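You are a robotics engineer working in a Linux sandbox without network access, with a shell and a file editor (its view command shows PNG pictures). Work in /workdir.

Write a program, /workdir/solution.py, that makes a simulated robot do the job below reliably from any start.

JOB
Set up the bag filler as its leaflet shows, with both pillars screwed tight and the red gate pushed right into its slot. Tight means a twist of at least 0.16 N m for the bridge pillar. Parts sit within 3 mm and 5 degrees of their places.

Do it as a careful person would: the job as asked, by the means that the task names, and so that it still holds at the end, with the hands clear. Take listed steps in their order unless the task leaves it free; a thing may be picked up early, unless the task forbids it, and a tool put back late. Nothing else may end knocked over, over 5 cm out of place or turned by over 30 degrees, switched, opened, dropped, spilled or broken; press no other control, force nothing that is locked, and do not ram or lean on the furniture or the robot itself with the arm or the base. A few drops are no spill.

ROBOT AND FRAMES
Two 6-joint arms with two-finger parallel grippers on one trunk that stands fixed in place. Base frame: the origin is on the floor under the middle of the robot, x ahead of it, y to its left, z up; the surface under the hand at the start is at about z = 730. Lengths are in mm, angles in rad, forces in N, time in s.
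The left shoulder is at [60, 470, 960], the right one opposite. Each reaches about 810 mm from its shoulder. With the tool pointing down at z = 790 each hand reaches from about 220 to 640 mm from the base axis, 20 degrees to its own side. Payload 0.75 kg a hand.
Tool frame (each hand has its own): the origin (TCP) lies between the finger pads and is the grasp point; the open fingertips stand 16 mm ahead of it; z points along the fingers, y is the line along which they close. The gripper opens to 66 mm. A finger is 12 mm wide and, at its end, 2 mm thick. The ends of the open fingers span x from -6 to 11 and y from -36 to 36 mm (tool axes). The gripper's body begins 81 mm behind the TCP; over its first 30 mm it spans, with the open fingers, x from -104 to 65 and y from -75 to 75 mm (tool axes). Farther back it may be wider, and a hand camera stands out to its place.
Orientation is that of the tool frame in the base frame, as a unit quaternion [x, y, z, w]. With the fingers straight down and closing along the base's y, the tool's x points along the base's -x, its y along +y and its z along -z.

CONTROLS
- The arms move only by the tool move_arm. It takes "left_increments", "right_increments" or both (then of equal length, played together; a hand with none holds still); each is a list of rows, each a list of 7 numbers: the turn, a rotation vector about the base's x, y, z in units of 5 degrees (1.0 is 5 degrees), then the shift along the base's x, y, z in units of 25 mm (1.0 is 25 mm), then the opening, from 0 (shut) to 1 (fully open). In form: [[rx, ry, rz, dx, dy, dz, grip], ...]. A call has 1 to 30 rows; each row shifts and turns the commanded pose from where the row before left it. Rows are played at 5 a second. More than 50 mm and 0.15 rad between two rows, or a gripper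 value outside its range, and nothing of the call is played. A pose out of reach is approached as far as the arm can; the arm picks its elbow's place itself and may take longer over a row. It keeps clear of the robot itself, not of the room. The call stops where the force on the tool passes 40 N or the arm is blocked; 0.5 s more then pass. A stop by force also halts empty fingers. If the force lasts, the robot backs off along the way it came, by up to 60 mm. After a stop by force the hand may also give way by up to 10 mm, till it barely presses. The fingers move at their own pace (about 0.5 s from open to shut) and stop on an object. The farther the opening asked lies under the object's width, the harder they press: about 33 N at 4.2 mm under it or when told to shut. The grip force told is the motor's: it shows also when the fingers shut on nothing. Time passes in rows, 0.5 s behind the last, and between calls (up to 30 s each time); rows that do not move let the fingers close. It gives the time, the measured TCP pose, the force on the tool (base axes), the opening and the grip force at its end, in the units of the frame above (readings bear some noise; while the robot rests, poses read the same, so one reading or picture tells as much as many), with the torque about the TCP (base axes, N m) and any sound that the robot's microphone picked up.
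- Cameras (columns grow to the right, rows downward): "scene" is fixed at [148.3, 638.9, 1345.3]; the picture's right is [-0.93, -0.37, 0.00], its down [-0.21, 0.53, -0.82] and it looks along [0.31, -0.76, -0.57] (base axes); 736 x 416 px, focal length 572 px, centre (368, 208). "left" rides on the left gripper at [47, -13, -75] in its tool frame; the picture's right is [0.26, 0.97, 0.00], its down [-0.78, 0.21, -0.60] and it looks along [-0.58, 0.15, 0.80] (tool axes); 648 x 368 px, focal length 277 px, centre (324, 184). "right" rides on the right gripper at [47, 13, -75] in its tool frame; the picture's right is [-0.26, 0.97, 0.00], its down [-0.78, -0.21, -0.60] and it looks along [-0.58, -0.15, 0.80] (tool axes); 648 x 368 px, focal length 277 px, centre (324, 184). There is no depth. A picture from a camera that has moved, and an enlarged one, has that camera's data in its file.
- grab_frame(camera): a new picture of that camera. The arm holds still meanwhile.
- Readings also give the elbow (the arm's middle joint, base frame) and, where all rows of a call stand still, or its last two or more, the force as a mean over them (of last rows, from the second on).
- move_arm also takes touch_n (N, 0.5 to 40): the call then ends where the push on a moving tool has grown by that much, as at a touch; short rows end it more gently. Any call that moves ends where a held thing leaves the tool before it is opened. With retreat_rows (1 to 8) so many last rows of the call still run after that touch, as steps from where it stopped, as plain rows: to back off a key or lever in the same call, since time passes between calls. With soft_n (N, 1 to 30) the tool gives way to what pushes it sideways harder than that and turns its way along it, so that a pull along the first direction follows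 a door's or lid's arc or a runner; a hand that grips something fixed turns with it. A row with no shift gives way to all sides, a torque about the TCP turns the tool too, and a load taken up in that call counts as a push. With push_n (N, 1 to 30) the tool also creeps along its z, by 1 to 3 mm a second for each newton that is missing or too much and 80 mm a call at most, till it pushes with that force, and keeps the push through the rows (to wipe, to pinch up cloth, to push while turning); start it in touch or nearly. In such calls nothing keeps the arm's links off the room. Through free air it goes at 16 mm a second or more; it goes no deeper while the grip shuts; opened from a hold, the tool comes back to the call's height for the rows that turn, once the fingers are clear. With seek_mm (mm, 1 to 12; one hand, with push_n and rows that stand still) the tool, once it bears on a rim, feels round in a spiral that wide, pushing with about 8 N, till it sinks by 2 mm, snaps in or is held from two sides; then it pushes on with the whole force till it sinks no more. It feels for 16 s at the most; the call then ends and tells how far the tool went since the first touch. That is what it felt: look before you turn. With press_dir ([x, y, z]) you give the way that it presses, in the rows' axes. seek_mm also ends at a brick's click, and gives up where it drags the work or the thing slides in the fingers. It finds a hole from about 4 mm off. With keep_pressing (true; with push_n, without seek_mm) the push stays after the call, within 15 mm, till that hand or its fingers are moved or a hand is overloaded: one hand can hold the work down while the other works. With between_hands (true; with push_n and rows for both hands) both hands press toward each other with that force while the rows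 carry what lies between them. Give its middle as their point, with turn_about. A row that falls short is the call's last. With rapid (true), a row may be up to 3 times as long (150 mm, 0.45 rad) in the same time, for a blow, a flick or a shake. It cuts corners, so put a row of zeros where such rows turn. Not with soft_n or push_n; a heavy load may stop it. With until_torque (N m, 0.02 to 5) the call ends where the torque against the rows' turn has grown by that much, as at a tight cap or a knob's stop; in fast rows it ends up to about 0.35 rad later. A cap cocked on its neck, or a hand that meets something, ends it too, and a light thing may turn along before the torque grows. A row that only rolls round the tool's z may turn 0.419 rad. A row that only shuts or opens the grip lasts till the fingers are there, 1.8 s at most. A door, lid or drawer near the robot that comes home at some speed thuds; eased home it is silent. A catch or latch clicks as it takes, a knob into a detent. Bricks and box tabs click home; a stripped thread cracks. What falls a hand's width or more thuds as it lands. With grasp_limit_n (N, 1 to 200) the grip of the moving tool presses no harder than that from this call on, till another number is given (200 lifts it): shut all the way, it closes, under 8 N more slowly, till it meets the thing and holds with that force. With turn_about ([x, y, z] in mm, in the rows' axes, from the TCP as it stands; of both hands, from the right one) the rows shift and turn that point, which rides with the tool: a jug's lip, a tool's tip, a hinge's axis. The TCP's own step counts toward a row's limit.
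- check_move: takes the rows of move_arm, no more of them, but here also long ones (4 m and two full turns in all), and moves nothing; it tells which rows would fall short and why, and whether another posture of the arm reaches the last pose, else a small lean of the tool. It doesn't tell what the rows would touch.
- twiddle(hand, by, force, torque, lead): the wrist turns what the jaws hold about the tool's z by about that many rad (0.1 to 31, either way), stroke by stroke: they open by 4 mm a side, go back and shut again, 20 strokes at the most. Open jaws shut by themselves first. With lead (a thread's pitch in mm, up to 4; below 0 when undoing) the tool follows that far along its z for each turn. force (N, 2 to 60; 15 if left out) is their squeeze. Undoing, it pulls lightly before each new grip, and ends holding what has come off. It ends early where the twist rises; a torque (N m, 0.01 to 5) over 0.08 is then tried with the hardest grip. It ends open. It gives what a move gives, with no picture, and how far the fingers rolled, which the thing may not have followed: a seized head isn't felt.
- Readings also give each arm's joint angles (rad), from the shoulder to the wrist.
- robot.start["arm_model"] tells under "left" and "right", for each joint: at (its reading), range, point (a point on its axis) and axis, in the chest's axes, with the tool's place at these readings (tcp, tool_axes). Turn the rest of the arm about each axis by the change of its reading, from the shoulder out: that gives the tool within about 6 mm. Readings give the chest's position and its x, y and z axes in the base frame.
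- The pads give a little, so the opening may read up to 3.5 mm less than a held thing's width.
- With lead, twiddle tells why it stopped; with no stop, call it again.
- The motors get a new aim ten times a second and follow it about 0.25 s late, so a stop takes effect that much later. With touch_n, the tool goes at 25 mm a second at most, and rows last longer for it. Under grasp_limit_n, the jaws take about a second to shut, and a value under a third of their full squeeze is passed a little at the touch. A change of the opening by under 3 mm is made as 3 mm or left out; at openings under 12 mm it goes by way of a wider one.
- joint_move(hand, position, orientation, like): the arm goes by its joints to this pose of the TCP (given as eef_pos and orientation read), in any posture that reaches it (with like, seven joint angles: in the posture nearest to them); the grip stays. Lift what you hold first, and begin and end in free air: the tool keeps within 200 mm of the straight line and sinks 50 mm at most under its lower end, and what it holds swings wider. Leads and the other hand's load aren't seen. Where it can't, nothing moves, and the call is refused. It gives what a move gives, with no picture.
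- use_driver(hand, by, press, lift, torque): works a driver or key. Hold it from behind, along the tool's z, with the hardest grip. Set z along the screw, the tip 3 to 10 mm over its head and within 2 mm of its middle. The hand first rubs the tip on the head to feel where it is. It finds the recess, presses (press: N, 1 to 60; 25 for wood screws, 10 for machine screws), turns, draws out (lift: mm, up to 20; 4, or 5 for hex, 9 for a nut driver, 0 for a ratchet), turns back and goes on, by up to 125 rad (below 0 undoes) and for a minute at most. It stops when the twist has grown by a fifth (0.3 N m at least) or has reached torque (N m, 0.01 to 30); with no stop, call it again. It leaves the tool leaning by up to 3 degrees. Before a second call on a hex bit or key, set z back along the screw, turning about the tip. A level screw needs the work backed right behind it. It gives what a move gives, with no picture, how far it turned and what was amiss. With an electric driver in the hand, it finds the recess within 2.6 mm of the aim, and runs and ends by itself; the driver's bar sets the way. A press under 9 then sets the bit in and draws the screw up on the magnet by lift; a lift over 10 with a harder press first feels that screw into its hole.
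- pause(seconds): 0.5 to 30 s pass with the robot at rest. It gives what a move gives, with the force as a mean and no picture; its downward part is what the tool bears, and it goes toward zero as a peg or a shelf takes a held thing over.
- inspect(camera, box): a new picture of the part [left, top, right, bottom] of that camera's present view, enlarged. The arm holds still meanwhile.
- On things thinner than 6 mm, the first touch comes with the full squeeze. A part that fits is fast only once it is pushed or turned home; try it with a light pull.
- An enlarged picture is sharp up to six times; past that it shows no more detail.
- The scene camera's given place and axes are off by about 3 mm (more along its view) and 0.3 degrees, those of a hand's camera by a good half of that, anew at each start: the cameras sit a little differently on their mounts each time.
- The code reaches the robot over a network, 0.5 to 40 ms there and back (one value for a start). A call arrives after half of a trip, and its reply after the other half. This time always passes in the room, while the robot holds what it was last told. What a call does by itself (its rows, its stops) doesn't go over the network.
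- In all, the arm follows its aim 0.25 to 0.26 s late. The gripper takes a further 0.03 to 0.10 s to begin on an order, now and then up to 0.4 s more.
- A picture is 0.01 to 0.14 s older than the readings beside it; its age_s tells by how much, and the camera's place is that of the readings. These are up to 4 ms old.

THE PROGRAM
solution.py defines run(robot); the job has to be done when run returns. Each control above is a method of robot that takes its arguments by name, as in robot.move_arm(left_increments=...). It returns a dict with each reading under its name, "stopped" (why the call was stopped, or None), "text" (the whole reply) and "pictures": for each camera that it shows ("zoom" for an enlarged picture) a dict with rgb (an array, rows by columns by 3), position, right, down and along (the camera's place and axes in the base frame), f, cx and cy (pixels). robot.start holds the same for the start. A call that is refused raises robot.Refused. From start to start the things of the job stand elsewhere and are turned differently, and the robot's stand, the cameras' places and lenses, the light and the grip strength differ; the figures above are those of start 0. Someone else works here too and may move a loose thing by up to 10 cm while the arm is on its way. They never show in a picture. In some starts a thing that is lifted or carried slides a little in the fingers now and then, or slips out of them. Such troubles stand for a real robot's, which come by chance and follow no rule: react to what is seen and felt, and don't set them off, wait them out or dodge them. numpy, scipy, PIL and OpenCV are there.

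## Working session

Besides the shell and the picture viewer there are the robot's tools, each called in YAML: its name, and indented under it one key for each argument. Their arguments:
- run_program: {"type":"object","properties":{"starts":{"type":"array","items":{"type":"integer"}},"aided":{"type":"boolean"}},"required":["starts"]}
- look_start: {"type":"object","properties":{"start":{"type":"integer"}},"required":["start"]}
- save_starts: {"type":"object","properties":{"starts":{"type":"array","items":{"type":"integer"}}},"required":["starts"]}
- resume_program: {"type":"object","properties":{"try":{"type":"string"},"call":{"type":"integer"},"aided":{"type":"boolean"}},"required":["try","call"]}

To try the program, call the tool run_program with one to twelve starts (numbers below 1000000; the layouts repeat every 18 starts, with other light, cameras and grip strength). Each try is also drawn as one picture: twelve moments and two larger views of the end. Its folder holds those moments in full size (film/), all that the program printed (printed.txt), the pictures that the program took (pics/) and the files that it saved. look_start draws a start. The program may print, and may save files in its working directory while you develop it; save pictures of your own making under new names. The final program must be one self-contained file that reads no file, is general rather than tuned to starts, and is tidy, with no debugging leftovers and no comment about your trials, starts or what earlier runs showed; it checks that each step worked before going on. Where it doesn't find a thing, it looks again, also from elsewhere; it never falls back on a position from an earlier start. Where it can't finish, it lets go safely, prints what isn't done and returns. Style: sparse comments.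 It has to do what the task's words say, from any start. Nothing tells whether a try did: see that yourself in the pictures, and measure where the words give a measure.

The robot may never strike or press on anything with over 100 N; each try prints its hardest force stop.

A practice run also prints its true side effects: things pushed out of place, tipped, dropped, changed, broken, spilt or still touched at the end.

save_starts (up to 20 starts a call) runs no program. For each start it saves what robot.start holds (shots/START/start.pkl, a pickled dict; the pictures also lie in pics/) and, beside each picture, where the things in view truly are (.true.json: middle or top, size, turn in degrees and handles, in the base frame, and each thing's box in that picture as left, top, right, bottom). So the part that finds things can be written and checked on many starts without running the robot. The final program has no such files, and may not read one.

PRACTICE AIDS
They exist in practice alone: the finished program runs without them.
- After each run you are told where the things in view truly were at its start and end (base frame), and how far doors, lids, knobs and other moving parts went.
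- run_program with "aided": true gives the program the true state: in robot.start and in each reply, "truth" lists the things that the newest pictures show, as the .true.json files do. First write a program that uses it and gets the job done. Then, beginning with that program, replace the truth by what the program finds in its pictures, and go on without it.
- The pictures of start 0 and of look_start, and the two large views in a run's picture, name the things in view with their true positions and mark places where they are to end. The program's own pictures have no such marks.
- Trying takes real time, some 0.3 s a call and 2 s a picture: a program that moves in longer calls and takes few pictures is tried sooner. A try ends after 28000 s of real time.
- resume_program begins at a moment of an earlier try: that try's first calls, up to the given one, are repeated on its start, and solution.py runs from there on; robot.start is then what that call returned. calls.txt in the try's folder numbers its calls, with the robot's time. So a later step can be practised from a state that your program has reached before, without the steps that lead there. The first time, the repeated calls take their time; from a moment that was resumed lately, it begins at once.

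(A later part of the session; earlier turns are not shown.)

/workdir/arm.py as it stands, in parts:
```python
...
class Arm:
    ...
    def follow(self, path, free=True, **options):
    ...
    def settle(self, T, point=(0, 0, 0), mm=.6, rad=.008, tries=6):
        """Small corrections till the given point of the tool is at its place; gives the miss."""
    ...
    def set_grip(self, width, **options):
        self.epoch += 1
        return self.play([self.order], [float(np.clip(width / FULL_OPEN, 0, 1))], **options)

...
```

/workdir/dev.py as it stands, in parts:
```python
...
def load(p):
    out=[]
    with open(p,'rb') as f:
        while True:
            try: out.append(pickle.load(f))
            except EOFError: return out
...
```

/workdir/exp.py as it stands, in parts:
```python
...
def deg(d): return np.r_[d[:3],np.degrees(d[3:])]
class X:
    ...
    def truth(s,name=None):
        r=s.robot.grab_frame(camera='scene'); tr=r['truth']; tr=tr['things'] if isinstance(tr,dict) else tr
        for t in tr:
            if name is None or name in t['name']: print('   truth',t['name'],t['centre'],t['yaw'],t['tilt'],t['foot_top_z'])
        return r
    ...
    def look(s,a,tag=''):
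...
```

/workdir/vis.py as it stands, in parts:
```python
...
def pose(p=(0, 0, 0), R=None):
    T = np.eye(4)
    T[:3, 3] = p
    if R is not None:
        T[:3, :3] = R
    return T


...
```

```bash
cd /workdir && cat arm.py && cat exp.py && cat solution.py && cat dev.py && cat geo.py
```

```text
from vis import *

DOWN = np.diag([-1.0, 1.0, -1.0])
FULL_OPEN, REACH = 66.0, 597.0


def aim(azimuth, tilt, roll=0.0):
    """Fingers leaning out from straight down toward an azimuth; the camera rides on the low side."""
    return rot(EZ * azimuth) @ rot(-EY * tilt) @ DOWN @ rot(EZ * roll)


def between(A, B, mm=20.0, rad=.1, about=(0, 0, 0)):
    """Poses from A (left out) to B, along which the given point of the tool goes straight."""
    A, B = A @ pose(about), B @ pose(about)
    d = gap(B, A)
    n = int(max(np.linalg.norm(d[:3]) / mm, np.linalg.norm(d[3:]) / rad)) + 1
    return [nudge(A, d * (k + 1) / n) @ pose(-np.asarray(about, float)) for k in range(n)]


class Trouble(Exception):
    pass


class Arm:
    """One arm, steered by the pose its hand truly has, which its own camera teaches it."""

    def __init__(self, robot, side):
        self.robot, self.side = robot, side
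        self.sign = 1 if side == "left" else -1
        start, model = robot.start, robot.start["arm_model"][side]
        points = np.array(model["point"])
        self.shoulder = points[1] + start["chest position"]
        self.upper, self.fore = np.linalg.norm(points[3] - points[1]), np.linalg.norm(points[5] - points[3])
        self.hand = np.linalg.norm(model["tcp"] - points[5])
        self.crook = np.arcsin(np.hypot(*(points[3] - points[1])[:2]) / self.upper) * np.sign(
            (points[3] - points[1])[:2] @ (points[5] - points[1])[:2]) - model["at"][1]
        self.mirror = np.array([-self.sign, 1, 1, -self.sign, 1, -self.sign])
        self.limits = np.array(model["range"])[[0, 1, 3, 4, 5, 6]]
        self.read(start)
        self.mount = inv(self.told) @ Picture(start["pictures"][side]).told
        self.bias, self.way = np.zeros(6), np.zeros(6)
        self.order = self.forward(self.q + self.friction(self.q)[0])
        self.grip = self.width / FULL_OPEN
        self.sights, self.weights, self.epoch = [], None, 0
        self.held = self.hold = None

    def chain(self, q):
        R0 = rot(EZ * q[0])
        R1 = R0 @ rot(EY * (q[1] + q[2]))
        R2 = R1 @ rot(EZ * q[3])
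        R = R2 @ rot(EY * q[4]) @ rot(EZ * q[5])
        elbow = self.shoulder + R0 @ rot(EY * (q[1] + self.crook))[:, 2] * self.upper
        wrist = elbow + R1[:, 2] * self.fore
        axes = np.array([EZ, R0[:, 1], R0[:, 1], R1[:, 2], R2[:, 1], R[:, 2]])
        return pose(wrist + R[:, 2] * self.hand, R), axes, np.array([self.shoulder] * 2 + [elbow] + [wrist] * 3)

    def forward(self, q):
        return self.chain(q)[0]

    def jacobian(self, q):
        T, axes, points = self.chain(q)
        return np.vstack([np.cross(axes, T[:3, 3] - points).T, axes.T])

    def joints(self, T, reach=605.0):
        """Joint angles with the elbow up and the wrist bent down, or None."""
        w = T[:3, 3] - T[:3, 2] * self.hand - self.shoulder
        d = np.linalg.norm(w)
        if not 200 < d < reach:
            return None
        lift = np.arctan2(np.hypot(*w[:2]), w[2]) - np.arccos((self.upper ** 2 + d * d - self.fore ** 2) / (2 * self.upper * d))
        bend = np.pi - np.arccos((self.upper ** 2 + self.fore ** 2 - d * d) / (2 * self.upper * self.fore))
        waist = np.arctan2(w[1], w[0])
        M = (rot(EZ * waist) @ rot(EY * (lift + bend))).T @ T[:3, :3]
        return np.array([waist, lift - self.crook, bend + self.crook,
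                         np.arctan2(M[1, 2], M[0, 2]), np.arccos(np.clip(M[2, 2], -1, 1)), np.arctan2(M[2, 1], -M[2, 0])])

    def friction(self, q):
        """By how much each joint hangs behind its order, and the dead band around that."""
        out = self.upper * np.sin(q[1] + self.crook) + self.fore * np.sin(q[1] + q[2])
        return np.array([0, -.041 * out, -7, 0, 0, 0]) / 1e3, np.array([1.8, .029 * out, 6.5, 2.8, 2.8, 2.5]) / 1e3

    def read(self, reply):
        self.told = pose(reply[self.side + "_eef_pos"], Rotation.from_quat(reply[self.side + "_orientation"]).as_matrix())
        q = self.joints(self.told)
        self.q = np.array(reply[self.side + "_joint angles"])[[0, 1, 3, 4, 5, 6]] * self.mirror if q is None else q
        self.width, self.squeeze = reply[self.side + "_grip_width"], reply[self.side + "_gripper_force"]
        self.force, self.moment = np.array(reply[self.side + "_force"]), np.array(reply[self.side + "_moment"])

    def traits(self, q):
        T, J = self.forward(q), self.jacobian(q)
        own = np.kron(np.eye(2), T[:3, :3])
        return np.c_[J * .02, own * [2, 2, 2, .03, .03, .03], np.diag([3, 3, 2, .003, .003, .005]), (J * J[2] / 500)[:, 1:5] * .01]

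    def kinship(self, a, b):
        near = np.exp(-(((a[0] - b[0]) / [.3, .3, .4, .6, .6, 1]) ** 2).sum() / 2) * (1 + 2 * (a[2] == b[2]))
        return a[1] @ b[1].T + np.diag([.25] * 3 + [.0012] * 3) ** 2 * near

    def learn(self, true, information):
        """Takes in the pose that the hand was seen to have."""
        noise = np.linalg.inv(information + np.diag([1e-3] * 3 + [10.0] * 3)) + np.diag([.12] * 3 + [.0006] * 3) ** 2
        self.sights = self.sights[-39:] + [((self.q, self.traits(self.q), self.epoch), gap(true, self.told), noise)]
        K = np.block([[self.kinship(a[0], b[0]) + (a is b) * a[2] for b in self.sights] for a in self.sights])
        self.weights = np.linalg.solve(K, np.concatenate([s[1] for s in self.sights]))

    def error(self, q):
        if self.weights is None:
            return np.zeros(6)
        here = (q, self.traits(q), self.epoch)
        return np.hstack([self.kinship(here, s[0]) for s in self.sights]) @ self.weights

    @property
    def pose(self):
        return nudge(self.told, self.error(self.q))

    def joints_for(self, T):
        q = self.joints(T, 604) if self.joints(T, 604) is not None else self.q
        for _ in range(2):
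            q = self.joints(nudge(T, -self.error(q)), 604)
            if q is None:
                raise Trouble("a pose is out of the %s arm's reach" % self.side)
        return q

    def play(self, orders, grips=None, **options):
        """Sends the arm through these ordered poses."""
        grips = [self.grip] * len(orders) if grips is None else grips
        rows, last = [], self.order
        for T, grip in zip(orders, grips):
            for step in between(last, T, 48, .145):
                d = gap(step, last)
                rows.append((step, [*(d[3:] / np.radians(5)), *(d[:3] / 25), grip]))
                last = step
        for k in range(0, len(rows), 30):
            part = rows[k:k + 30]
            reply = self.robot.move_arm(**{self.side + "_increments": [[float(v) for v in r[1]] for r in part]}, **options)
            self.read(reply)
            self.order, self.grip = part[-1][0], part[-1][1][6]
            if reply["stopped"]:
                self.order, self.way = self.told, np.zeros(6)
                break
        return reply

    def order_for(self, q, way):
        hang, band = self.friction(q)
        return self.forward(q + hang + self.bias + way * band)

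    def trace(self, qs, start=None):
        """Orders that lead each joint along its angles, with the dead band taken up ahead of it."""
        last = self.q if start is None else start
        orders = []
        for q in qs:
            way = np.clip(self.way + (q - last) / .001, -1, 1)
            if not orders and np.abs(way - self.way)[1:3].max() > .7:
                orders.append(self.order_for(last, way * .8))
            orders.append(self.order_for(q, way))
            self.way, last = way, q
        return orders

    def follow(self, path, free=True, **options):
        before = self.q
        qs = [self.joints_for(T) for T in path]
        reply = self.play(self.trace(qs), **options)
        if free and not reply["stopped"]:
            moved = (np.abs(self.q - before) > .003) & (np.abs(self.way) > .9)
            self.bias += np.where(moved, .5 * np.clip(qs[-1] - self.q, -.02, .02), 0)
        return reply

    def settle(self, T, point=(0, 0, 0), mm=.6, rad=.008, tries=6):
        """Small corrections till the given point of the tool is at its place; gives the miss."""
        for k in range(tries + 1):
            miss = gap(T @ pose(point), self.pose @ pose(point))
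            if k == tries or (np.linalg.norm(miss[:3]) < mm and np.linalg.norm(miss[3:]) < rad):
                return miss
            J = self.jacobian(self.q)
            J[:3] += np.cross(J[3:].T, self.told[:3, :3] @ point).T
            scale = np.array([1, 1, 1, 70, 70, 70.0])
            A = J * scale[:, None]
            dq = np.linalg.solve(A.T @ A + np.diag([150, 250, 150, 25, 25, 10.0]) ** 2, A.T @ (miss * scale))
            want = self.joints_for(T) - self.q
            dq = np.where(np.abs(want).max() > .012, want, dq)
            before, ordered = self.q, self.joints(self.order)
            hang, band = self.friction(self.q)
            way = np.clip(dq / .0007, -1, 1)
            edge = self.q + hang + self.bias + np.sign(dq) * band * .9
            slack = np.maximum((edge - ordered) * np.sign(dq), 0) * (np.abs(way) > .99)
            self.play([self.forward(ordered + dq + np.sign(dq) * slack)])
            self.way = np.where(np.abs(way) > .99, way, self.way)
            moved = (self.q - before) * np.sign(dq) > .002
            self.bias += np.where(moved, .4 * (self.joints(self.order) - self.q - hang - self.bias - np.sign(dq) * band), 0)

    def go(self, T, mm=20.0, rad=.1):
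        return self.follow(between(self.pose, T, mm, rad))

    def set_grip(self, width, **options):
        self.epoch += 1
        return self.play([self.order], [float(np.clip(width / FULL_OPEN, 0, 1))], **options)

    def sync(self):
        """Makes the robot's ordered pose known again. In free air only."""
        quat = Rotation.from_matrix(self.order[:3, :3]).as_quat()
        like = np.insert(self.q * self.mirror, 2, 0)
        self.read(self.robot.joint_move(hand=self.side, position=self.order[:3, 3].tolist(), orientation=quat.tolist(), like=like.tolist()))
        self.bias = np.zeros(6)

    def picture(self, box=None):
        data = (self.robot.grab_frame(camera=self.side)["pictures"][self.side] if box is None
                else self.robot.inspect(camera=self.side, box=box)["pictures"]["zoom"])
        pic = Picture(data)
        mask_fingers(pic, self.mount, self.width)
        return pic
from dev import *; from arm import *; from geo import draw,savem,world
import json
def truthof(st):
    th={}
    for c in ['scene','left','right']:
        for t in json.load(open(f'/workdir/shots/{st}/pics/000_{c}.true.json'))['things']: th[(t['name'],tuple(t['centre']))]=t
    return list(th.values())
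def deg(d): return np.r_[d[:3],np.degrees(d[3:])]
class X:
    def __init__(s,robot,st):
        s.robot=Log(robot); s.L=Arm(s.robot,'left'); s.R=Arm(s.robot,'right'); s.W=world(truthof(st),SHAPES); s.n=0
        s.T={t.name:t for t in s.W}; s.P=sorted([t for t in s.W if t.name=='pillar'],key=lambda t:t.T[1,3])
        for a in(s.L,s.R):
            a.go(pose((330,a.sign*350,1000),aim(0,0)),35); a.sync()
    def truth(s,name=None):
        r=s.robot.grab_frame(camera='scene'); tr=r['truth']; tr=tr['things'] if isinstance(tr,dict) else tr
        for t in tr:
            if name is None or name in t['name']: print('   truth',t['name'],t['centre'],t['yaw'],t['tilt'],t['foot_top_z'])
        return r
    def zoom(s,P,w=62):
        u,v=projp(s.robot.start['pictures']['scene'],P)[0]
        return s.robot.inspect(camera='scene',box=[int(u-w),int(v-w*0.565),int(u+w),int(v+w*0.565)])
    def look(s,a,tag=''):
        p=a.picture(); guess=a.pose@a.mount
        use=[w for w in s.W if w.name in('base','board')]
        if a.held: a.held.T=a.pose@a.hold
        cam=guess if a.sights else slide_to_fit(p,guess,use,s.W,30)
        cam,H,share,count=fit_camera([p],cam,use,s.W,[6,4,3,2.5] if len(a.sights)>1 else [12,8,6,4,3,2.5],(15,.05),guess)
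        true=cam@inv(a.mount); M=np.eye(6); r=cam[:3,3]-true[:3,3]; M[:3,3:]=np.cross(np.eye(3),r).T
        print('look',tag,a.side,true[:3,3],'surprise',deg(gap(true,a.pose)),round(share,2),count)
        a.learn(true,M.T@H@M)
        if a.held:
            a.held.T=true@a.hold
            sc=fit_thing([(p,cam)],a.held,s.W,[12,8,5,3,2.5],[3,3,3,.05,.05,.05],apply(inv(a.hold),[0,0,0])); new=inv(true)@a.held.T
            print('   in hand',deg(gap(new,a.hold)),sc,'tcp in part',inv(new)[:3,3],'part',a.held.T[:3,3],np.degrees(a.held.T[:2,2])); a.hold=new
        s.n+=1; cv2.imwrite(f'o{s.n:03d}.png',draw(p,cam,s.W)[...,::-1]); return p,cam
import sys; sys.path.insert(0,'/workdir')
from exp import *
def run(robot):
    x=X(robot,3); a=x.L; robot=x.robot
    a.go(pose((400,60,930),aim(-.3,0))); x.look(a)
    a.go(pose((440,150,900),aim(-.6,.2))); x.look(a)
    P=x.P[0]; G=pose(P.T[:3,3]+EZ*72,aim(-.6,0))
    a.set_grip(44)
    a.go(pose(EZ*50)@G); x.look(a)
    print(deg(a.settle(pose(EZ*50)@G)),robot.n)
    a.go(G,8); print(deg(a.settle(G)),robot.n); x.look(a)
    a.set_grip(0); print('width',a.width,a.squeeze,deg(gap(a.pose,G)))
    a.held=P; a.hold=inv(a.pose)@P.T; x.look(a)
    a.go(pose(EZ*50)@G,6); x.look(a); x.truth('pillar')
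    S=pose((460,68,739+28+4))
    Rt=aim(-.75,0)
    def tool(z):
        Rp=Rt@a.hold[:3,:3]; Rp=rot(np.cross(Rp[:,2],EZ))@Rp
        return pose(S[:3,3]+EZ*z,Rp)@inv(a.hold)
    a.go(tool(15)); x.look(a)
    a.go(tool(0),5); print(deg(a.settle(tool(0),a.hold[:3,3])),robot.n); x.look(a)
    print(deg(a.settle(tool(0),a.hold[:3,3],.4)),robot.n); x.look(a); x.truth('pillar'); x.zoom((460,68,775))
    for z in range(-2,-18,-2):
        r=a.follow([tool(z)] if z==-2 else [tool(z)],free=False) if 0 else None
        q=a.joints_for(tool(z)); r=a.play(a.trace([q],a.joints_for(tool(z+2))))
        print(z,'foot',(a.pose@a.hold)[:3,3],a.force,a.moment,r.get('sound'))
    x.look(a); x.truth('pillar'); x.zoom((460,68,775))
    for k in range(5):
        r=robot.twiddle(hand='left',by=6.3,force=15,torque=.25,lead=1.25); a.read(r); print([l for l in r['text'].split('\n') if not l.startswith(('right','chest','left_'))],a.pose[:3,3],a.width)
        x.truth('pillar'); x.zoom((460,68,775))
import numpy as np, pickle
from scipy.spatial.transform import Rotation as Ro
np.set_printoptions(precision=2,suppress=True,linewidth=200)
class Log:
    def __init__(s,robot):
        s.r=robot; s.start=robot.start; s.Refused=robot.Refused; s.f=open('log.pkl','wb'); s.n=0
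        s.put('start',{},robot.start)
    def put(s,name,k,r):
        pickle.dump((name,k,r),s.f); s.f.flush()
    def __getattr__(s,name):
        def f(**k):
            s.n+=1
            r=getattr(s.r,name)(**k); s.put(name,k,r); return r
        return f
def load(p):
    out=[]
    with open(p,'rb') as f:
        while True:
            try: out.append(pickle.load(f))
            except EOFError: return out
D=Ro.from_quat([0,1,0,0])
class Simple:
    def __init__(s,robot):
        s.r=robot; st=robot.start
        s.cmd={h:[np.array(st[h+'_eef_pos']),Ro.from_quat(st[h+'_orientation'])] for h in('left','right')}
    def mv(s,h,p,R=None,g=1,n=None,quiet=True,**k):
        cmd=s.cmd
        p=np.array(p,float); R=cmd[h][1] if R is None else R
        d=p-cmd[h][0]; w=(R*cmd[h][1].inv()).as_rotvec()
        n=n or int(max(1,np.ceil(np.linalg.norm(d)/25),np.ceil(np.linalg.norm(w)/0.12)))
        r=s.r.move_arm(**{h+'_increments':[list(w/n/np.radians(5))+list(d/n/25)+[g]]*n},**k)
        cmd[h]=[p,R]
        if not quiet or r['stopped']: print(h,p,'t',r['t'],'err',np.array(r[h+'_eef_pos'])-p,np.degrees((Ro.from_quat(r[h+'_orientation'])*R.inv()).as_rotvec()),'F',r[h+'_force'],r[h+'_moment'],r['stopped'])
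        return r
def ori(az,tilt,roll=0):
    return Ro.from_euler('z',az,degrees=True)*Ro.from_euler('y',-tilt,degrees=True)*D*Ro.from_euler('z',roll,degrees=True)
def projp(pic,P):
    d=np.atleast_2d(P)-np.array(pic['position']); z=d@np.array(pic['along'])
    return np.c_[pic['cx']+pic['f']*(d@np.array(pic['right']))/z,pic['cy']+pic['f']*(d@np.array(pic['down']))/z]
def rayp(pic,u,v):
    return np.array(pic['along'])+np.array(pic['right'])*(u-pic['cx'])/pic['f']+np.array(pic['down'])*(v-pic['cy'])/pic['f']
def atz(pic,u,v,z):
    d=rayp(pic,u,v);o=np.array(pic['position']); return o+d*(z-o[2])/d[2]
from vis import *
PAR=dict(base_x=50,base_y=95,base_h=14,base_r=2,base_z0=1,ring_o=30,ring_i=26.5,ring_h=20,stud_r=4,stud_y=68,stud_c=1,stud_t=28,
 board_x=160,board_y=270,
 rack_x0=80,rack_x1=120,rack_y0=133,rack_y1=237,rack_h=16,st_x=90,st_y=-190,st_w=30,st_h=20,
 rb_x0=-100,rb_x1=-50,rb_y0=40,rb_y1=50,rb_h=18,
 rg_x0=-81,rg_x1=-73,rg_x2=-34,rg_x3=-26,rg_y=25,rg_h=12,rg_h2=12,
 p_r=12,p_r2=12,p_m=45,p_h=80,p_pin=6,p_c=95,p_t=4.5,p_top=99,
 c_r0=25.5,c_r1=24,c_ri=22,c_h=38,
 b_x=15,b_y=83,b_z0=18,b_z1=32,b_w=23,b_wy=23,b_zb=16.5,b_top=38,b_bore=15.7,b_hole=6.4,b_hy=68,b_lip=-33,b_ly=22.5,b_lz=21,b_sy=17.5,b_sz=25,b_sp=15,
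 g_x0=-29,g_x1=37,g_y=17,g_t=3,g_hx0=-37,g_hx1=-29,g_hy=14,g_h=24,g_hz=0,g_r=1.5,
 h_r=42,h_ri=39.5,h_z2=53,h_z1=19,h_n=18,h_top=70,
 v_r=43,v_z0=6,v_z1=9,v_k0=10.5,v_k1=12,v_kz=26,v_k2=9.7,v_top=30,v_p=38)
def shapes(q):
    class O: pass
    p=O(); p.__dict__.update(q)
    S={}
    S['base']=[Box(BLUE,(-p.base_x,-p.base_y,p.base_z0),(p.base_x,p.base_y,p.base_h),p.base_r),Lathe(BLUE,[(p.ring_o,p.base_h),(p.ring_o,p.ring_h)],circles=[(p.ring_i,p.ring_h)])]+[Lathe(METAL,[(p.stud_r,p.base_h),(p.stud_r,p.stud_t-p.stud_c),(p.stud_r-p.stud_c,p.stud_t)],at=(0,s*p.stud_y),smooth=(1,2)) for s in(-1,1)]
    S['board']=[Box(GREY,(-p.board_x,-p.board_y,-1),(p.board_x,p.board_y,0)),Box(WOOD,(p.rack_x0,p.rack_y0,0),(p.rack_x1,p.rack_y1,p.rack_h)),Box(WOOD,(p.st_x-p.st_w,p.st_y-p.st_w,0),(p.st_x+p.st_w,p.st_y+p.st_w,p.st_h)),
      Box(WOOD,(p.rb_x0,p.rb_y0,0),(p.rb_x1,p.rb_y1,p.rb_h),1),Box(WOOD,(p.rb_x0,-p.rb_y1,0),(p.rb_x1,-p.rb_y0,p.rb_h),1),
      Box(WOOD,(p.rg_x0,228-p.rg_y,0),(p.rg_x1,228+p.rg_y,p.rg_h),1),Box(WOOD,(p.rg_x2,228-p.rg_y,0),(p.rg_x3,228+p.rg_y,p.rg_h2),1)]
    S['pillar']=[Lathe(METAL,[(p.p_r,0),(p.p_r,p.p_m),(p.p_r2,p.p_m+1),(p.p_r2,p.p_h)],smooth=(2,)),Lathe(METAL,[(p.p_pin,p.p_h),(p.p_pin,p.p_c),(p.p_t,p.p_top)],smooth=(1,))]
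    S['cup']=[Lathe(METAL,[(p.c_r0,0),(p.c_r1,p.c_h)],circles=[(p.c_ri,p.c_h)])]
    S['bridge']=[Box(BLUE,(-p.b_x,-p.b_y,p.b_z0),(p.b_x,p.b_y,p.b_z1)),Box(BLUE,(-p.b_w,-p.b_wy,p.b_zb),(p.b_w,p.b_wy,p.b_top)),Box(BLUE,(p.b_lip,-p.b_ly,p.b_zb),(-p.b_w+1,p.b_ly,p.b_lz)),
      Lathe(BLUE,[],circles=[(p.b_bore,p.b_top)])]+[Lathe(BLUE,[],at=(0,s*p.b_hy),circles=[(p.b_hole,p.b_z1)]) for s in(-1,1)]
    S['gate']=[Box(RED,(p.g_x0,-p.g_y,0),(p.g_x1,p.g_y,p.g_t)),Box(RED,(p.g_hx0,-p.g_hy,p.g_hz),(p.g_hx1,p.g_hy,p.g_h),p.g_r)]
    S['hopper']=[Lathe(WHITE,[(p.h_n,12),(p.h_n,p.h_z1),(p.h_r,p.h_z2),(p.h_r,p.h_top)],circles=[(p.h_ri,p.h_top)],smooth=(1,2))]
    S['cover']=[Lathe(YELLOW,[(p.v_r,p.v_z0),(p.v_r,p.v_z1)]),Lathe(YELLOW,[(p.v_k0,p.v_z1),(p.v_k1,p.v_kz),(p.v_k2,p.v_top)],smooth=(1,))]
    return S
def world(truth,S):
    W=[]
    for t in truth:
        n=t['name'].split()[-1]
        if n=='leaflet':continue
        x,y,z=t['centre']; a=np.radians(t['yaw']+90); z=t['foot_top_z'][0] if n!='board' else 739
        T=flat(x,y,z,a)
        if n=='bridge': T=T@pose((5,0,0))
        W.append(Thing(n,S[n],T))
    return W
def draw(pic,cam,W,scale=1,which=None):
    im=cv2.resize(pic.rgb.astype(np.uint8),None,fx=scale,fy=scale,interpolation=cv2.INTER_CUBIC)
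    for th in (which or W):
        if th.T is None: continue
        E=outline(pic,cam,th,W)
        for (u,v),r in zip((E['uv']+.5)*scale-.5,E['rim']): cv2.circle(im,(int(round(u*8)),int(round(v*8))),8,(0,255,0) if r else (255,0,255),-1,cv2.LINE_AA,3)
    return im
def savem(ims,path,cols=2):
    h=max(i.shape[0] for i in ims);w=max(i.shape[1] for i in ims);rows=(len(ims)+cols-1)//cols
    M=np.zeros((h*rows,w*cols,3),np.uint8)
    for k,i in enumerate(ims): M[k//cols*h:k//cols*h+i.shape[0],k%cols*w:k%cols*w+i.shape[1]]=i
    cv2.imwrite(path,M[...,::-1])
```

View /workdir/start0/pics/000_scene.png

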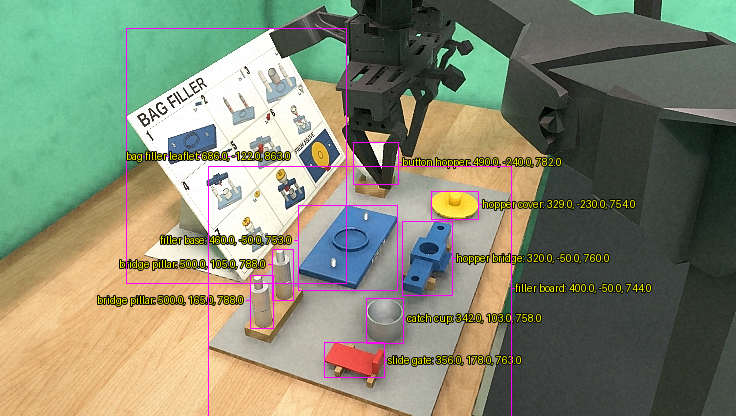

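```bash
cd /workdir && ls runs runs/009_start3 runs/009_start3/pics tmp | head -120; cat runs/009_start3/printed.txt | tail -50; cat kin.py
```

```text
runs:
002_start0
003_start0
004_start0
004_start3
005_start3
006_start17
006_start3
006_start7
007_start1
007_start2
007_start4
007_start5
008_start3
008_start8
009_start3

runs/009_start3:
calls.txt
film
film.png
log.pkl
o001.png
o002.png
o003.png
o004.png
o005.png
o006.png
o007.png
o008.png
o009.png
o010.png
pics
printed.txt
solution.py

runs/009_start3/pics:
000_left.json
000_left.png
000_right.json
000_right.png
000_scene.json
000_scene.png
007_left.json
007_left.png
010_left.json
010_left.png
013_left.json
013_left.png
027_left.json
027_left.png
029_left.json
029_left.png
031_left.json
031_left.png
032_scene.json
032_scene.png
034_left.json
034_left.png
043_left.json
043_left.png
045_left.json
045_left.png
046_scene.json
046_scene.png
047_zoom.json
047_zoom.png
057_left.json
057_left.png
058_scene.json
058_scene.png
059_zoom.json
059_zoom.png
062_scene.json
062_scene.png
063_zoom.json
063_zoom.png
066_scene.json
066_scene.png
067_zoom.json
067_zoom.png
070_scene.json
070_scene.png
071_zoom.json
071_zoom.png
074_scene.json
074_scene.png
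075_zoom.json
075_zoom.png
078_scene.json
078_scene.png
079_zoom.json
079_zoom.png

tmp:
a.png
b.png
c.png
ov.pkl
look  left [397.09  60.67 929.24] surprise [-1.41 -1.23 -0.76 -0.82  0.1   0.66] 0.81 232
look  left [441.2  149.47 897.37] surprise [ 0.67 -0.24 -0.54  0.04 -0.08 -0.02] 0.91 215
look  left [500.13 154.01 860.36] surprise [ 0.17 -0.57 -0.94  0.3  -0.01  0.2 ] 0.91 185
[-2.2   1.38 -2.29  0.39  0.33 -0.07] 17
[ 0.12 -0.02 -0.17  0.14  0.29 -0.17] 22
look  left [500.26 154.69 810.93] surprise [ 0.37 -0.33 -0.23  0.1   0.2  -0.01] 0.94 149
width 22.9 33.0 [ 1.01 -0.82  0.42 -0.26 -0.66  0.12]
look  left [501.61 153.9  811.3 ] surprise [ 0.59 -0.28 -0.12  0.16  0.27 -0.03] 0.94 146
   in hand [-0.16 -0.1  -0.44  1.64  0.47  0.02] (np.float64(0.863013698630137), np.int64(63)) tcp in part [-0.7  -2.01 71.96] part [500.33 154.74 739.33] [1.58 0.93]
look  left [499.42 154.92 858.44] surprise [ 0.02 -0.45 -0.31  0.21  0.15 -0.01] 0.88 188
   in hand [-0.18  0.21  0.11 -0.14 -0.11  0.  ] (np.float64(0.9809523809523809), np.int64(103)) tcp in part [-0.75 -2.02 72.06] part [497.75 156.35 786.38] [1.93 0.47]
   truth bridge pillar [500.0, 215.0, 788.0] -90.0 0 [739.0, 838.0]
   truth bridge pillar [499.0, 157.0, 836.0] -90.0 2 [786.0, 886.0]
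look  left [456.65  65.   858.29] surprise [ 0.03  0.28 -0.22 -0.1  -0.28 -0.05] 0.93 194
   in hand [ 0.    0.   -0.18 -0.02 -0.09 -0.01] (np.float64(0.9047619047619048), np.int64(95)) tcp in part [-0.63 -2.06 71.88] part [457.9   66.69 786.41] [-0.24  0.2 ]
[-0.16  0.84  1.88  0.21 -0.02 -0.31] 37
look  left [459.09  65.43 840.89] surprise [-0.17 -0.04 -0.12 -0.12 -0.21  0.01] 0.94 202
   in hand [ 0.13 -0.06 -0.11  0.01  0.01 -0.  ] (np.float64(0.8476190476190476), np.int64(89)) tcp in part [-0.51 -2.09 71.77] part [460.11  67.01 769.11] [-0.17  0.33]
[ 0.32 -0.   -0.22 -0.19 -0.1  -0.18] 39
look  left [458.61  65.89 843.04] surprise [-0.38  0.11  0.06 -0.09 -0.17 -0.  ] 0.93 197
   in hand [-0.    0.05 -0.05 -0.04 -0.02 -0.  ] (np.float64(0.819047619047619), np.int64(86)) tcp in part [-0.48 -2.11 71.72] part [459.53  68.03 771.32] [-0.11 -0.11]
   truth bridge pillar [500.0, 215.0, 788.0] -90.0 0 [739.0, 838.0]
   truth bridge pillar [460.0, 68.0, 821.0] -98.0 0 [771.0, 870.0]
-2 foot [459.06  68.43 767.59] [-0.7 -0.2  2.9] [0.23 0.14 0.01] None
-4 foot [459.17  68.52 765.39] [ 1.2 -1.   2.5] [0.14 0.17 0.  ] None
-6 foot [459.07  68.32 763.79] [0.6 0.  2.4] [0.18 0.18 0.  ] None
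-8 foot [459.4   68.56 760.69] [-0.9  0.8  2.9] [0.12 0.2  0.  ] None
-10 foot [459.4   68.46 760.59] [-1.3  1.3  5.9] [ 0.1   0.28 -0.03] None
-12 foot [459.68  68.17 760.49] [ 5.4 -5.9 10.6] [ 0.11  0.36 -0.03] None
-14 foot [459.68  68.17 760.49] [ 1.9 -1.3 11.4] [-0.01  0.22 -0.01] None
-16 foot [459.68  68.17 760.49] [-1.4  2.6 12.1] [ 0.06  0.27 -0.04] None
look  left [458.59  66.12 832.06] surprise [-0.13 -0.05 -0.15 -0.12 -0.12  0.14] 0.95 202
   in hand [ 0.37 -0.22  0.08  0.19  0.39  0.01] (np.float64(0.7452830188679245), np.int64(79)) tcp in part [-0.59 -2.05 71.82] part [459.28  68.06 760.24] [ 0.16 -0.  ]
   truth bridge pillar [500.0, 215.0, 788.0] -90.0 0 [739.0, 838.0]
   truth bridge pillar [459.0, 68.0, 810.0] -97.0 0 [760.0, 859.0]
['t: 83.1', 'fingers rolled: 5.812', 'strokes: 6', 'stopped: the arm has no room for the strokes'] [458.94  64.76 830.73] 22.9
   truth bridge pillar [500.0, 215.0, 788.0] -90.0 0 [739.0, 838.0]
   truth bridge pillar [460.0, 68.0, 808.0] -59.0 0 [759.0, 858.0]
['t: 112.6', 'fingers rolled: 0.052', 'strokes: 3', 'stopped: the arm has no room for the strokes'] [456.56  66.46 826.03] 22.9
   truth bridge pillar [500.0, 215.0, 788.0] -90.0 0 [739.0, 838.0]
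   truth bridge pillar [459.0, 68.0, 808.0] -60.0 0 [759.0, 858.0]
['t: 179.6', 'fingers rolled: 1.501', 'strokes: 3'] [457.04  62.56 806.81] 66.0
   truth bridge pillar [500.0, 215.0, 788.0] -90.0 0 [739.0, 838.0]
   truth bridge pillar [459.0, 68.0, 808.0] -143.0 0 [759.0, 858.0]
['t: 241.6', 'fingers rolled: 2.827', 'strokes: 7'] [459.15  64.95 808.51] 36.3
   truth bridge pillar [500.0, 215.0, 788.0] -90.0 0 [739.0, 838.0]
   truth bridge pillar [459.0, 68.0, 808.0] 56.0 0 [758.0, 857.0]
['t: 306.6', 'fingers rolled: 6.301', 'strokes: 7'] [457.55  64.94 802.61] 37.2
   truth bridge pillar [500.0, 215.0, 788.0] -90.0 0 [739.0, 838.0]
   truth bridge pillar [459.0, 68.0, 806.0] 57.0 0 [757.0, 856.0]
import numpy as np
from scipy.spatial.transform import Rotation as Ro
J6=[0,1,3,4,5,6]
def rot(v): return Ro.from_rotvec(v).as_matrix()
def logr(R): return Ro.from_matrix(R).as_rotvec()
class Kin:
    def __init__(s,m,chest):
        s.at=np.array(m['at'])[J6]; s.pt=np.array(m['point'])[J6]+chest; a=np.array(m['axis'])[J6]; s.ax=a/np.linalg.norm(a,axis=1)[:,None]
        s.tcp=np.array(m['tcp'])+chest; s.R0=Ro.from_matrix(np.array(m['tool_axes']).T).as_matrix(); s.rng=np.array(m['range'])[J6]
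    def fk(s,q):
        R=np.eye(3);t=np.zeros(3);A=[];P=[]
        for i in range(6):
            a=R@s.ax[i];p=R@s.pt[i]+t;A.append(a);P.append(p)
            Q=rot(a*(q[i]-s.at[i])); R=Q@R; t=Q@(t-p)+p
        p=R@s.tcp+t;A=np.array(A);P=np.array(P)
        return p,R@s.R0,np.vstack([np.cross(A,p-P).T,A.T])
    def ik(s,p,R,q):
        q=np.array(q,float)
        for _ in range(30):
            p0,R0,J=s.fk(q); e=np.r_[p-p0,logr(R@R0.T)]
            d=np.linalg.solve(J,e); q+=d*min(1,0.4/(np.abs(d).max()+1e-12))
            if np.abs(d).max()<1e-7:break
        return q
```

```bash
cd /workdir && python3 - <<'E'
import pickle,numpy as np
s=pickle.load(open('shots/3/start.pkl','rb'))
print(s.keys()); print(s['arm_model']['left']['range'], s['arm_model']['right']['range'])
E
cat > solution.py <<'E'
import sys; sys.path.insert(0,'/workdir')
from exp import *
def run(robot):
    x=X(robot,3); a=x.L; robot=x.robot
    a.go(pose((400,60,930),aim(-.3,0))); x.look(a)
    a.go(pose((440,150,900),aim(-.6,.2))); x.look(a)
    P=x.P[0]; G=pose(P.T[:3,3]+EZ*72,aim(-.6,0))
    a.set_grip(44)
    a.go(pose(EZ*50)@G); x.look(a)
    a.go(G,8); a.settle(G); x.look(a)
    a.set_grip(0)
    a.held=P; a.hold=inv(a.pose)@P.T; x.look(a)
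    a.go(pose(EZ*50)@G,6); x.look(a)
    S=pose((460,68,739+28+4))
    Rt=aim(-.75,0)
    def tool(z):
        Rp=Rt@a.hold[:3,:3]; Rp=rot(np.cross(Rp[:,2],EZ))@Rp
        return pose(S[:3,3]+EZ*z,Rp)@inv(a.hold)
    a.go(tool(15)); x.look(a)
    a.go(tool(0),5); a.settle(tool(0),a.hold[:3,3]); x.look(a)
    a.settle(tool(0),a.hold[:3,3],.4); x.look(a)
    a.follow([tool(z) for z in range(-2,-13,-2)],free=False)
    print('foot',(a.pose@a.hold)[:3,3],a.force,a.moment)
    a.set_grip(36); a.held=None; x.truth('pillar')
    z=760.4+72
    def at(az,z): return pose((460,68,z),aim(az,0))
    for k in range(12):
        a.go(at(.75,z),20,.14); m=a.settle(at(.75,z),mm=1,rad=.02,tries=3)
        a.set_grip(0,grasp_limit_n=15)
        print(k,'miss',deg(m),'after grip',deg(gap(a.pose,at(.75,z))),a.width,a.squeeze,a.moment)
        stop=False
        for j in range(6):
            az=.75-.5*j
            r=a.follow([at(az-.125*i,z-1.25*(.5*j+.125*i)/2/np.pi) for i in range(1,5)],free=False)
            print('    ',deg(gap(a.pose,at(az-.5,z))),a.force,a.moment,r.get('sound'),r['stopped'])
        z-=1.25*3/2/np.pi; z=max(z,755+72)
        a.set_grip(36); 
        r=robot.grab_frame(camera='scene'); tr=r['truth']; tr=tr['things'] if isinstance(tr,dict) else tr
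        print([(t['name'],t['centre'],t['yaw'],t['foot_top_z']) for t in tr if 'base' in t['name'] or ('pillar' in t['name'] and t['centre'][1]<100)])
    a.go(at(-1,900))
E
```

```text
dict_keys(['stopped', 'text', 't', 'left_eef_pos', 'left_orientation', 'left_force', 'left_moment', 'left_grip_width', 'left_gripper_force', 'left_joint angles', 'left_elbow', 'right_eef_pos', 'right_orientation', 'right_force', 'right_moment', 'right_grip_width', 'right_gripper_force', 'right_joint angles', 'right_elbow', 'chest position', 'chest axes', 'pictures', 'arm_model'])
[[-3.05433, 3.05433], [-1.81514, 1.22173], [0.0, 0.0], [0.03491, 3.10669], [-3.05433, 3.05433], [-1.8326, 2.19911], [-3.05433, 3.05433]] [[-3.05433, 3.05433], [-1.81514, 1.22173], [0.0, 0.0], [0.03491, 3.10669], [-3.05433, 3.05433], [-1.8326, 2.19911], [-3.05433, 3.05433]]
```

run_program:
  starts: [3]
  aided: true

```text
start 3: the program ran to its end; ended at 269 s after 188 calls; force stops 0; side effects: none; picture: runs/010_start3/film.png
truly, at the start (base frame, mm): catch cup middle [370.0, 153.0, 758.0], turned -90.0 degrees; hopper bridge middle [320.0, 0.0, 760.0], turned -90.0 degrees; slide gate middle [356.0, 228.0, 763.0], turned -90.0 degrees; button hopper middle [490.0, -190.0, 782.0], turned -90.0 degrees; hopper cover middle [350.0, -190.0, 754.0], turned -90.0 degrees; bridge pillar middle [500.0, 215.0, 788.0], turned -90.0 degrees; bridge pillar middle [500.0, 155.0, 788.0], turned -90.0 degrees; filler board middle [400.0, 0.0, 744.0], turned -90.0 degrees; filler base middle [460.0, 0.0, 753.0], turned -90.0 degrees; bag filler leaflet middle [696.0, 85.0, 863.0], turned -85.0 degrees
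truly, at the end (base frame, mm): catch cup middle [370.0, 153.0, 758.0], turned -90.0 degrees; hopper bridge middle [320.0, 0.0, 760.0], turned -90.0 degrees; slide gate middle [355.0, 228.0, 763.0], turned -90.0 degrees; button hopper middle [490.0, -190.0, 782.0], turned -90.0 degrees; hopper cover middle [350.0, -190.0, 754.0], turned -90.0 degrees; bridge pillar middle [500.0, 215.0, 788.0], turned -90.0 degrees; bridge pillar middle [459.0, 70.0, 805.0], turned -89.0 degrees; filler base middle [459.0, 2.0, 753.0], turned -89.0 degrees; filler board middle [400.0, 0.0, 744.0], turned -90.0 degrees; bag filler leaflet middle [696.0, 85.0, 863.0], turned -85.0 degrees
ne None
[('bridge pillar', [458.0, 70.0, 805.0], -88.0, [755.0, 854.0]), ('filler base', [459.0, 2.0, 753.0], -89.0, [739.0, 767.0])]
9 miss [-0.62 -0.19  0.06 -0.09 -0.06  0.11] after grip [-0.78  1.79 -0.55  0.44  0.44  0.36] 22.9 12.6 [ 0.26  0.23 -0.02]
     [ 0.39  0.98 -0.66 -0.14 -0.02  1.63] [ 14.7 -13.7  -2.9] [0.11 0.21 0.24] None None
     [-0.82 -0.44 -0.57 -0.06 -0.25  0.97] [ 3.8 -4.2 -6.6] [-0.28 -0.16  0.18] None None
     [-1.17 -1.17 -0.39 -0.19  0.14  0.84] [ 12.2 -14.    0. ] [0.1  0.24 0.15] None None
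     [-1.72 -0.9  -0.29 -0.06 -0.18  0.55] [ 14.1 -14.9  -0.4] [0.11 0.26 0.06] None None
     [-1.62 -0.95 -0.48 -0.19  0.1   0.51] [ 12.7 -14.2  -0.9] [0.16 0.26 0.07] None None
     [-1.93 -1.77 -1.16 -0.18 -0.1   0.78] [ 11.  -13.    0.2] [0.21 0.18 0.08] None None
[('bridge pillar', [458.0, 70.0, 805.0], -88.0, [755.0, 854.0]), ('filler base', [459.0, 2.0, 753.0], -89.0, [739.0, 767.0])]
10 miss [-1.52  0.82 -2.87  0.27 -0.04  0.  ] after grip [-0.57  1.49  2.99  0.08  0.42 -0.15] 22.9 12.7 [ 0.05 -0.15 -0.04]
     [ 0.79  0.97  1.77 -0.02 -0.12  1.51] [ 4.  -5.4  4. ] [0.22 0.15 0.17] None None
     [ 0.08 -0.74  1.35 -0.28 -0.11  1.21] [ 8.5 -9.1 -0.8] [-0.17 -0.04  0.14] None None
     [-1.87 -0.17  0.75 -0.02 -0.05  0.84] [ 10.7 -10.8  -0.1] [0.04 0.09 0.16] None None
     [-1.52 -0.21  0.64 -0.02  0.07  0.39] [ 12.6 -13.8  -0.8] [0.13 0.21 0.08] None None
     [-1.21  0.35  0.56 -0.14 -0.15  0.67] [ 13.  -13.1   0.8] [0.11 0.23 0.07] None None
     [ 2.72  3.73  0.68 -0.34 -0.05  1.29] [ 10.6 -10.4  -0.5] [0.22 0.15 0.09] None None
[('bridge pillar', [458.0, 70.0, 805.0], -89.0, [755.0, 854.0]), ('filler base', [459.0, 2.0, 753.0], -89.0, [739.0, 767.0])]
11 miss [-0.52  0.01  0.43  0.04  0.23 -0.11] after grip [-0.37  1.89  0.48  0.18 -0.15  0.11] 22.9 12.1 [0.11 0.28 0.02]
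     [ 0.69  0.78  0.67 -0.02 -0.12  1.27] [-7.3  8.4  1.5] [-0.19 -0.16  0.19] None None
     [-1.32 -0.44  0.16 -0.15 -0.01  0.86] [ 12.4 -13.7  -0.5] [0.07 0.18 0.15] None None
     [-1.66 -0.07  0.44 -0.04  0.21  0.69] [ 5.3 -6.  -1.5] [-0.08  0.    0.11] None None
     [-1.62  0.2   0.34 -0.02  0.07  0.65] [ 3.3 -3.8 -1.9] [-0.21 -0.05  0.08] None None
     [-0.82  0.15  0.55  0.13  0.07  0.67] [ 6.1 -6.1 -0.2] [-0.05 -0.13  0.06] None None
     [ 2.1   2.52  0.57 -0.18 -0.11  0.88] [ 5.5 -5.3 -0.7] [ 0.   -0.15  0.06] None None
[('bridge pillar', [459.0, 70.0, 805.0], -89.0, [755.0, 854.0]), ('filler base', [459.0, 2.0, 753.0], -89.0, [739.0, 767.0])]
```

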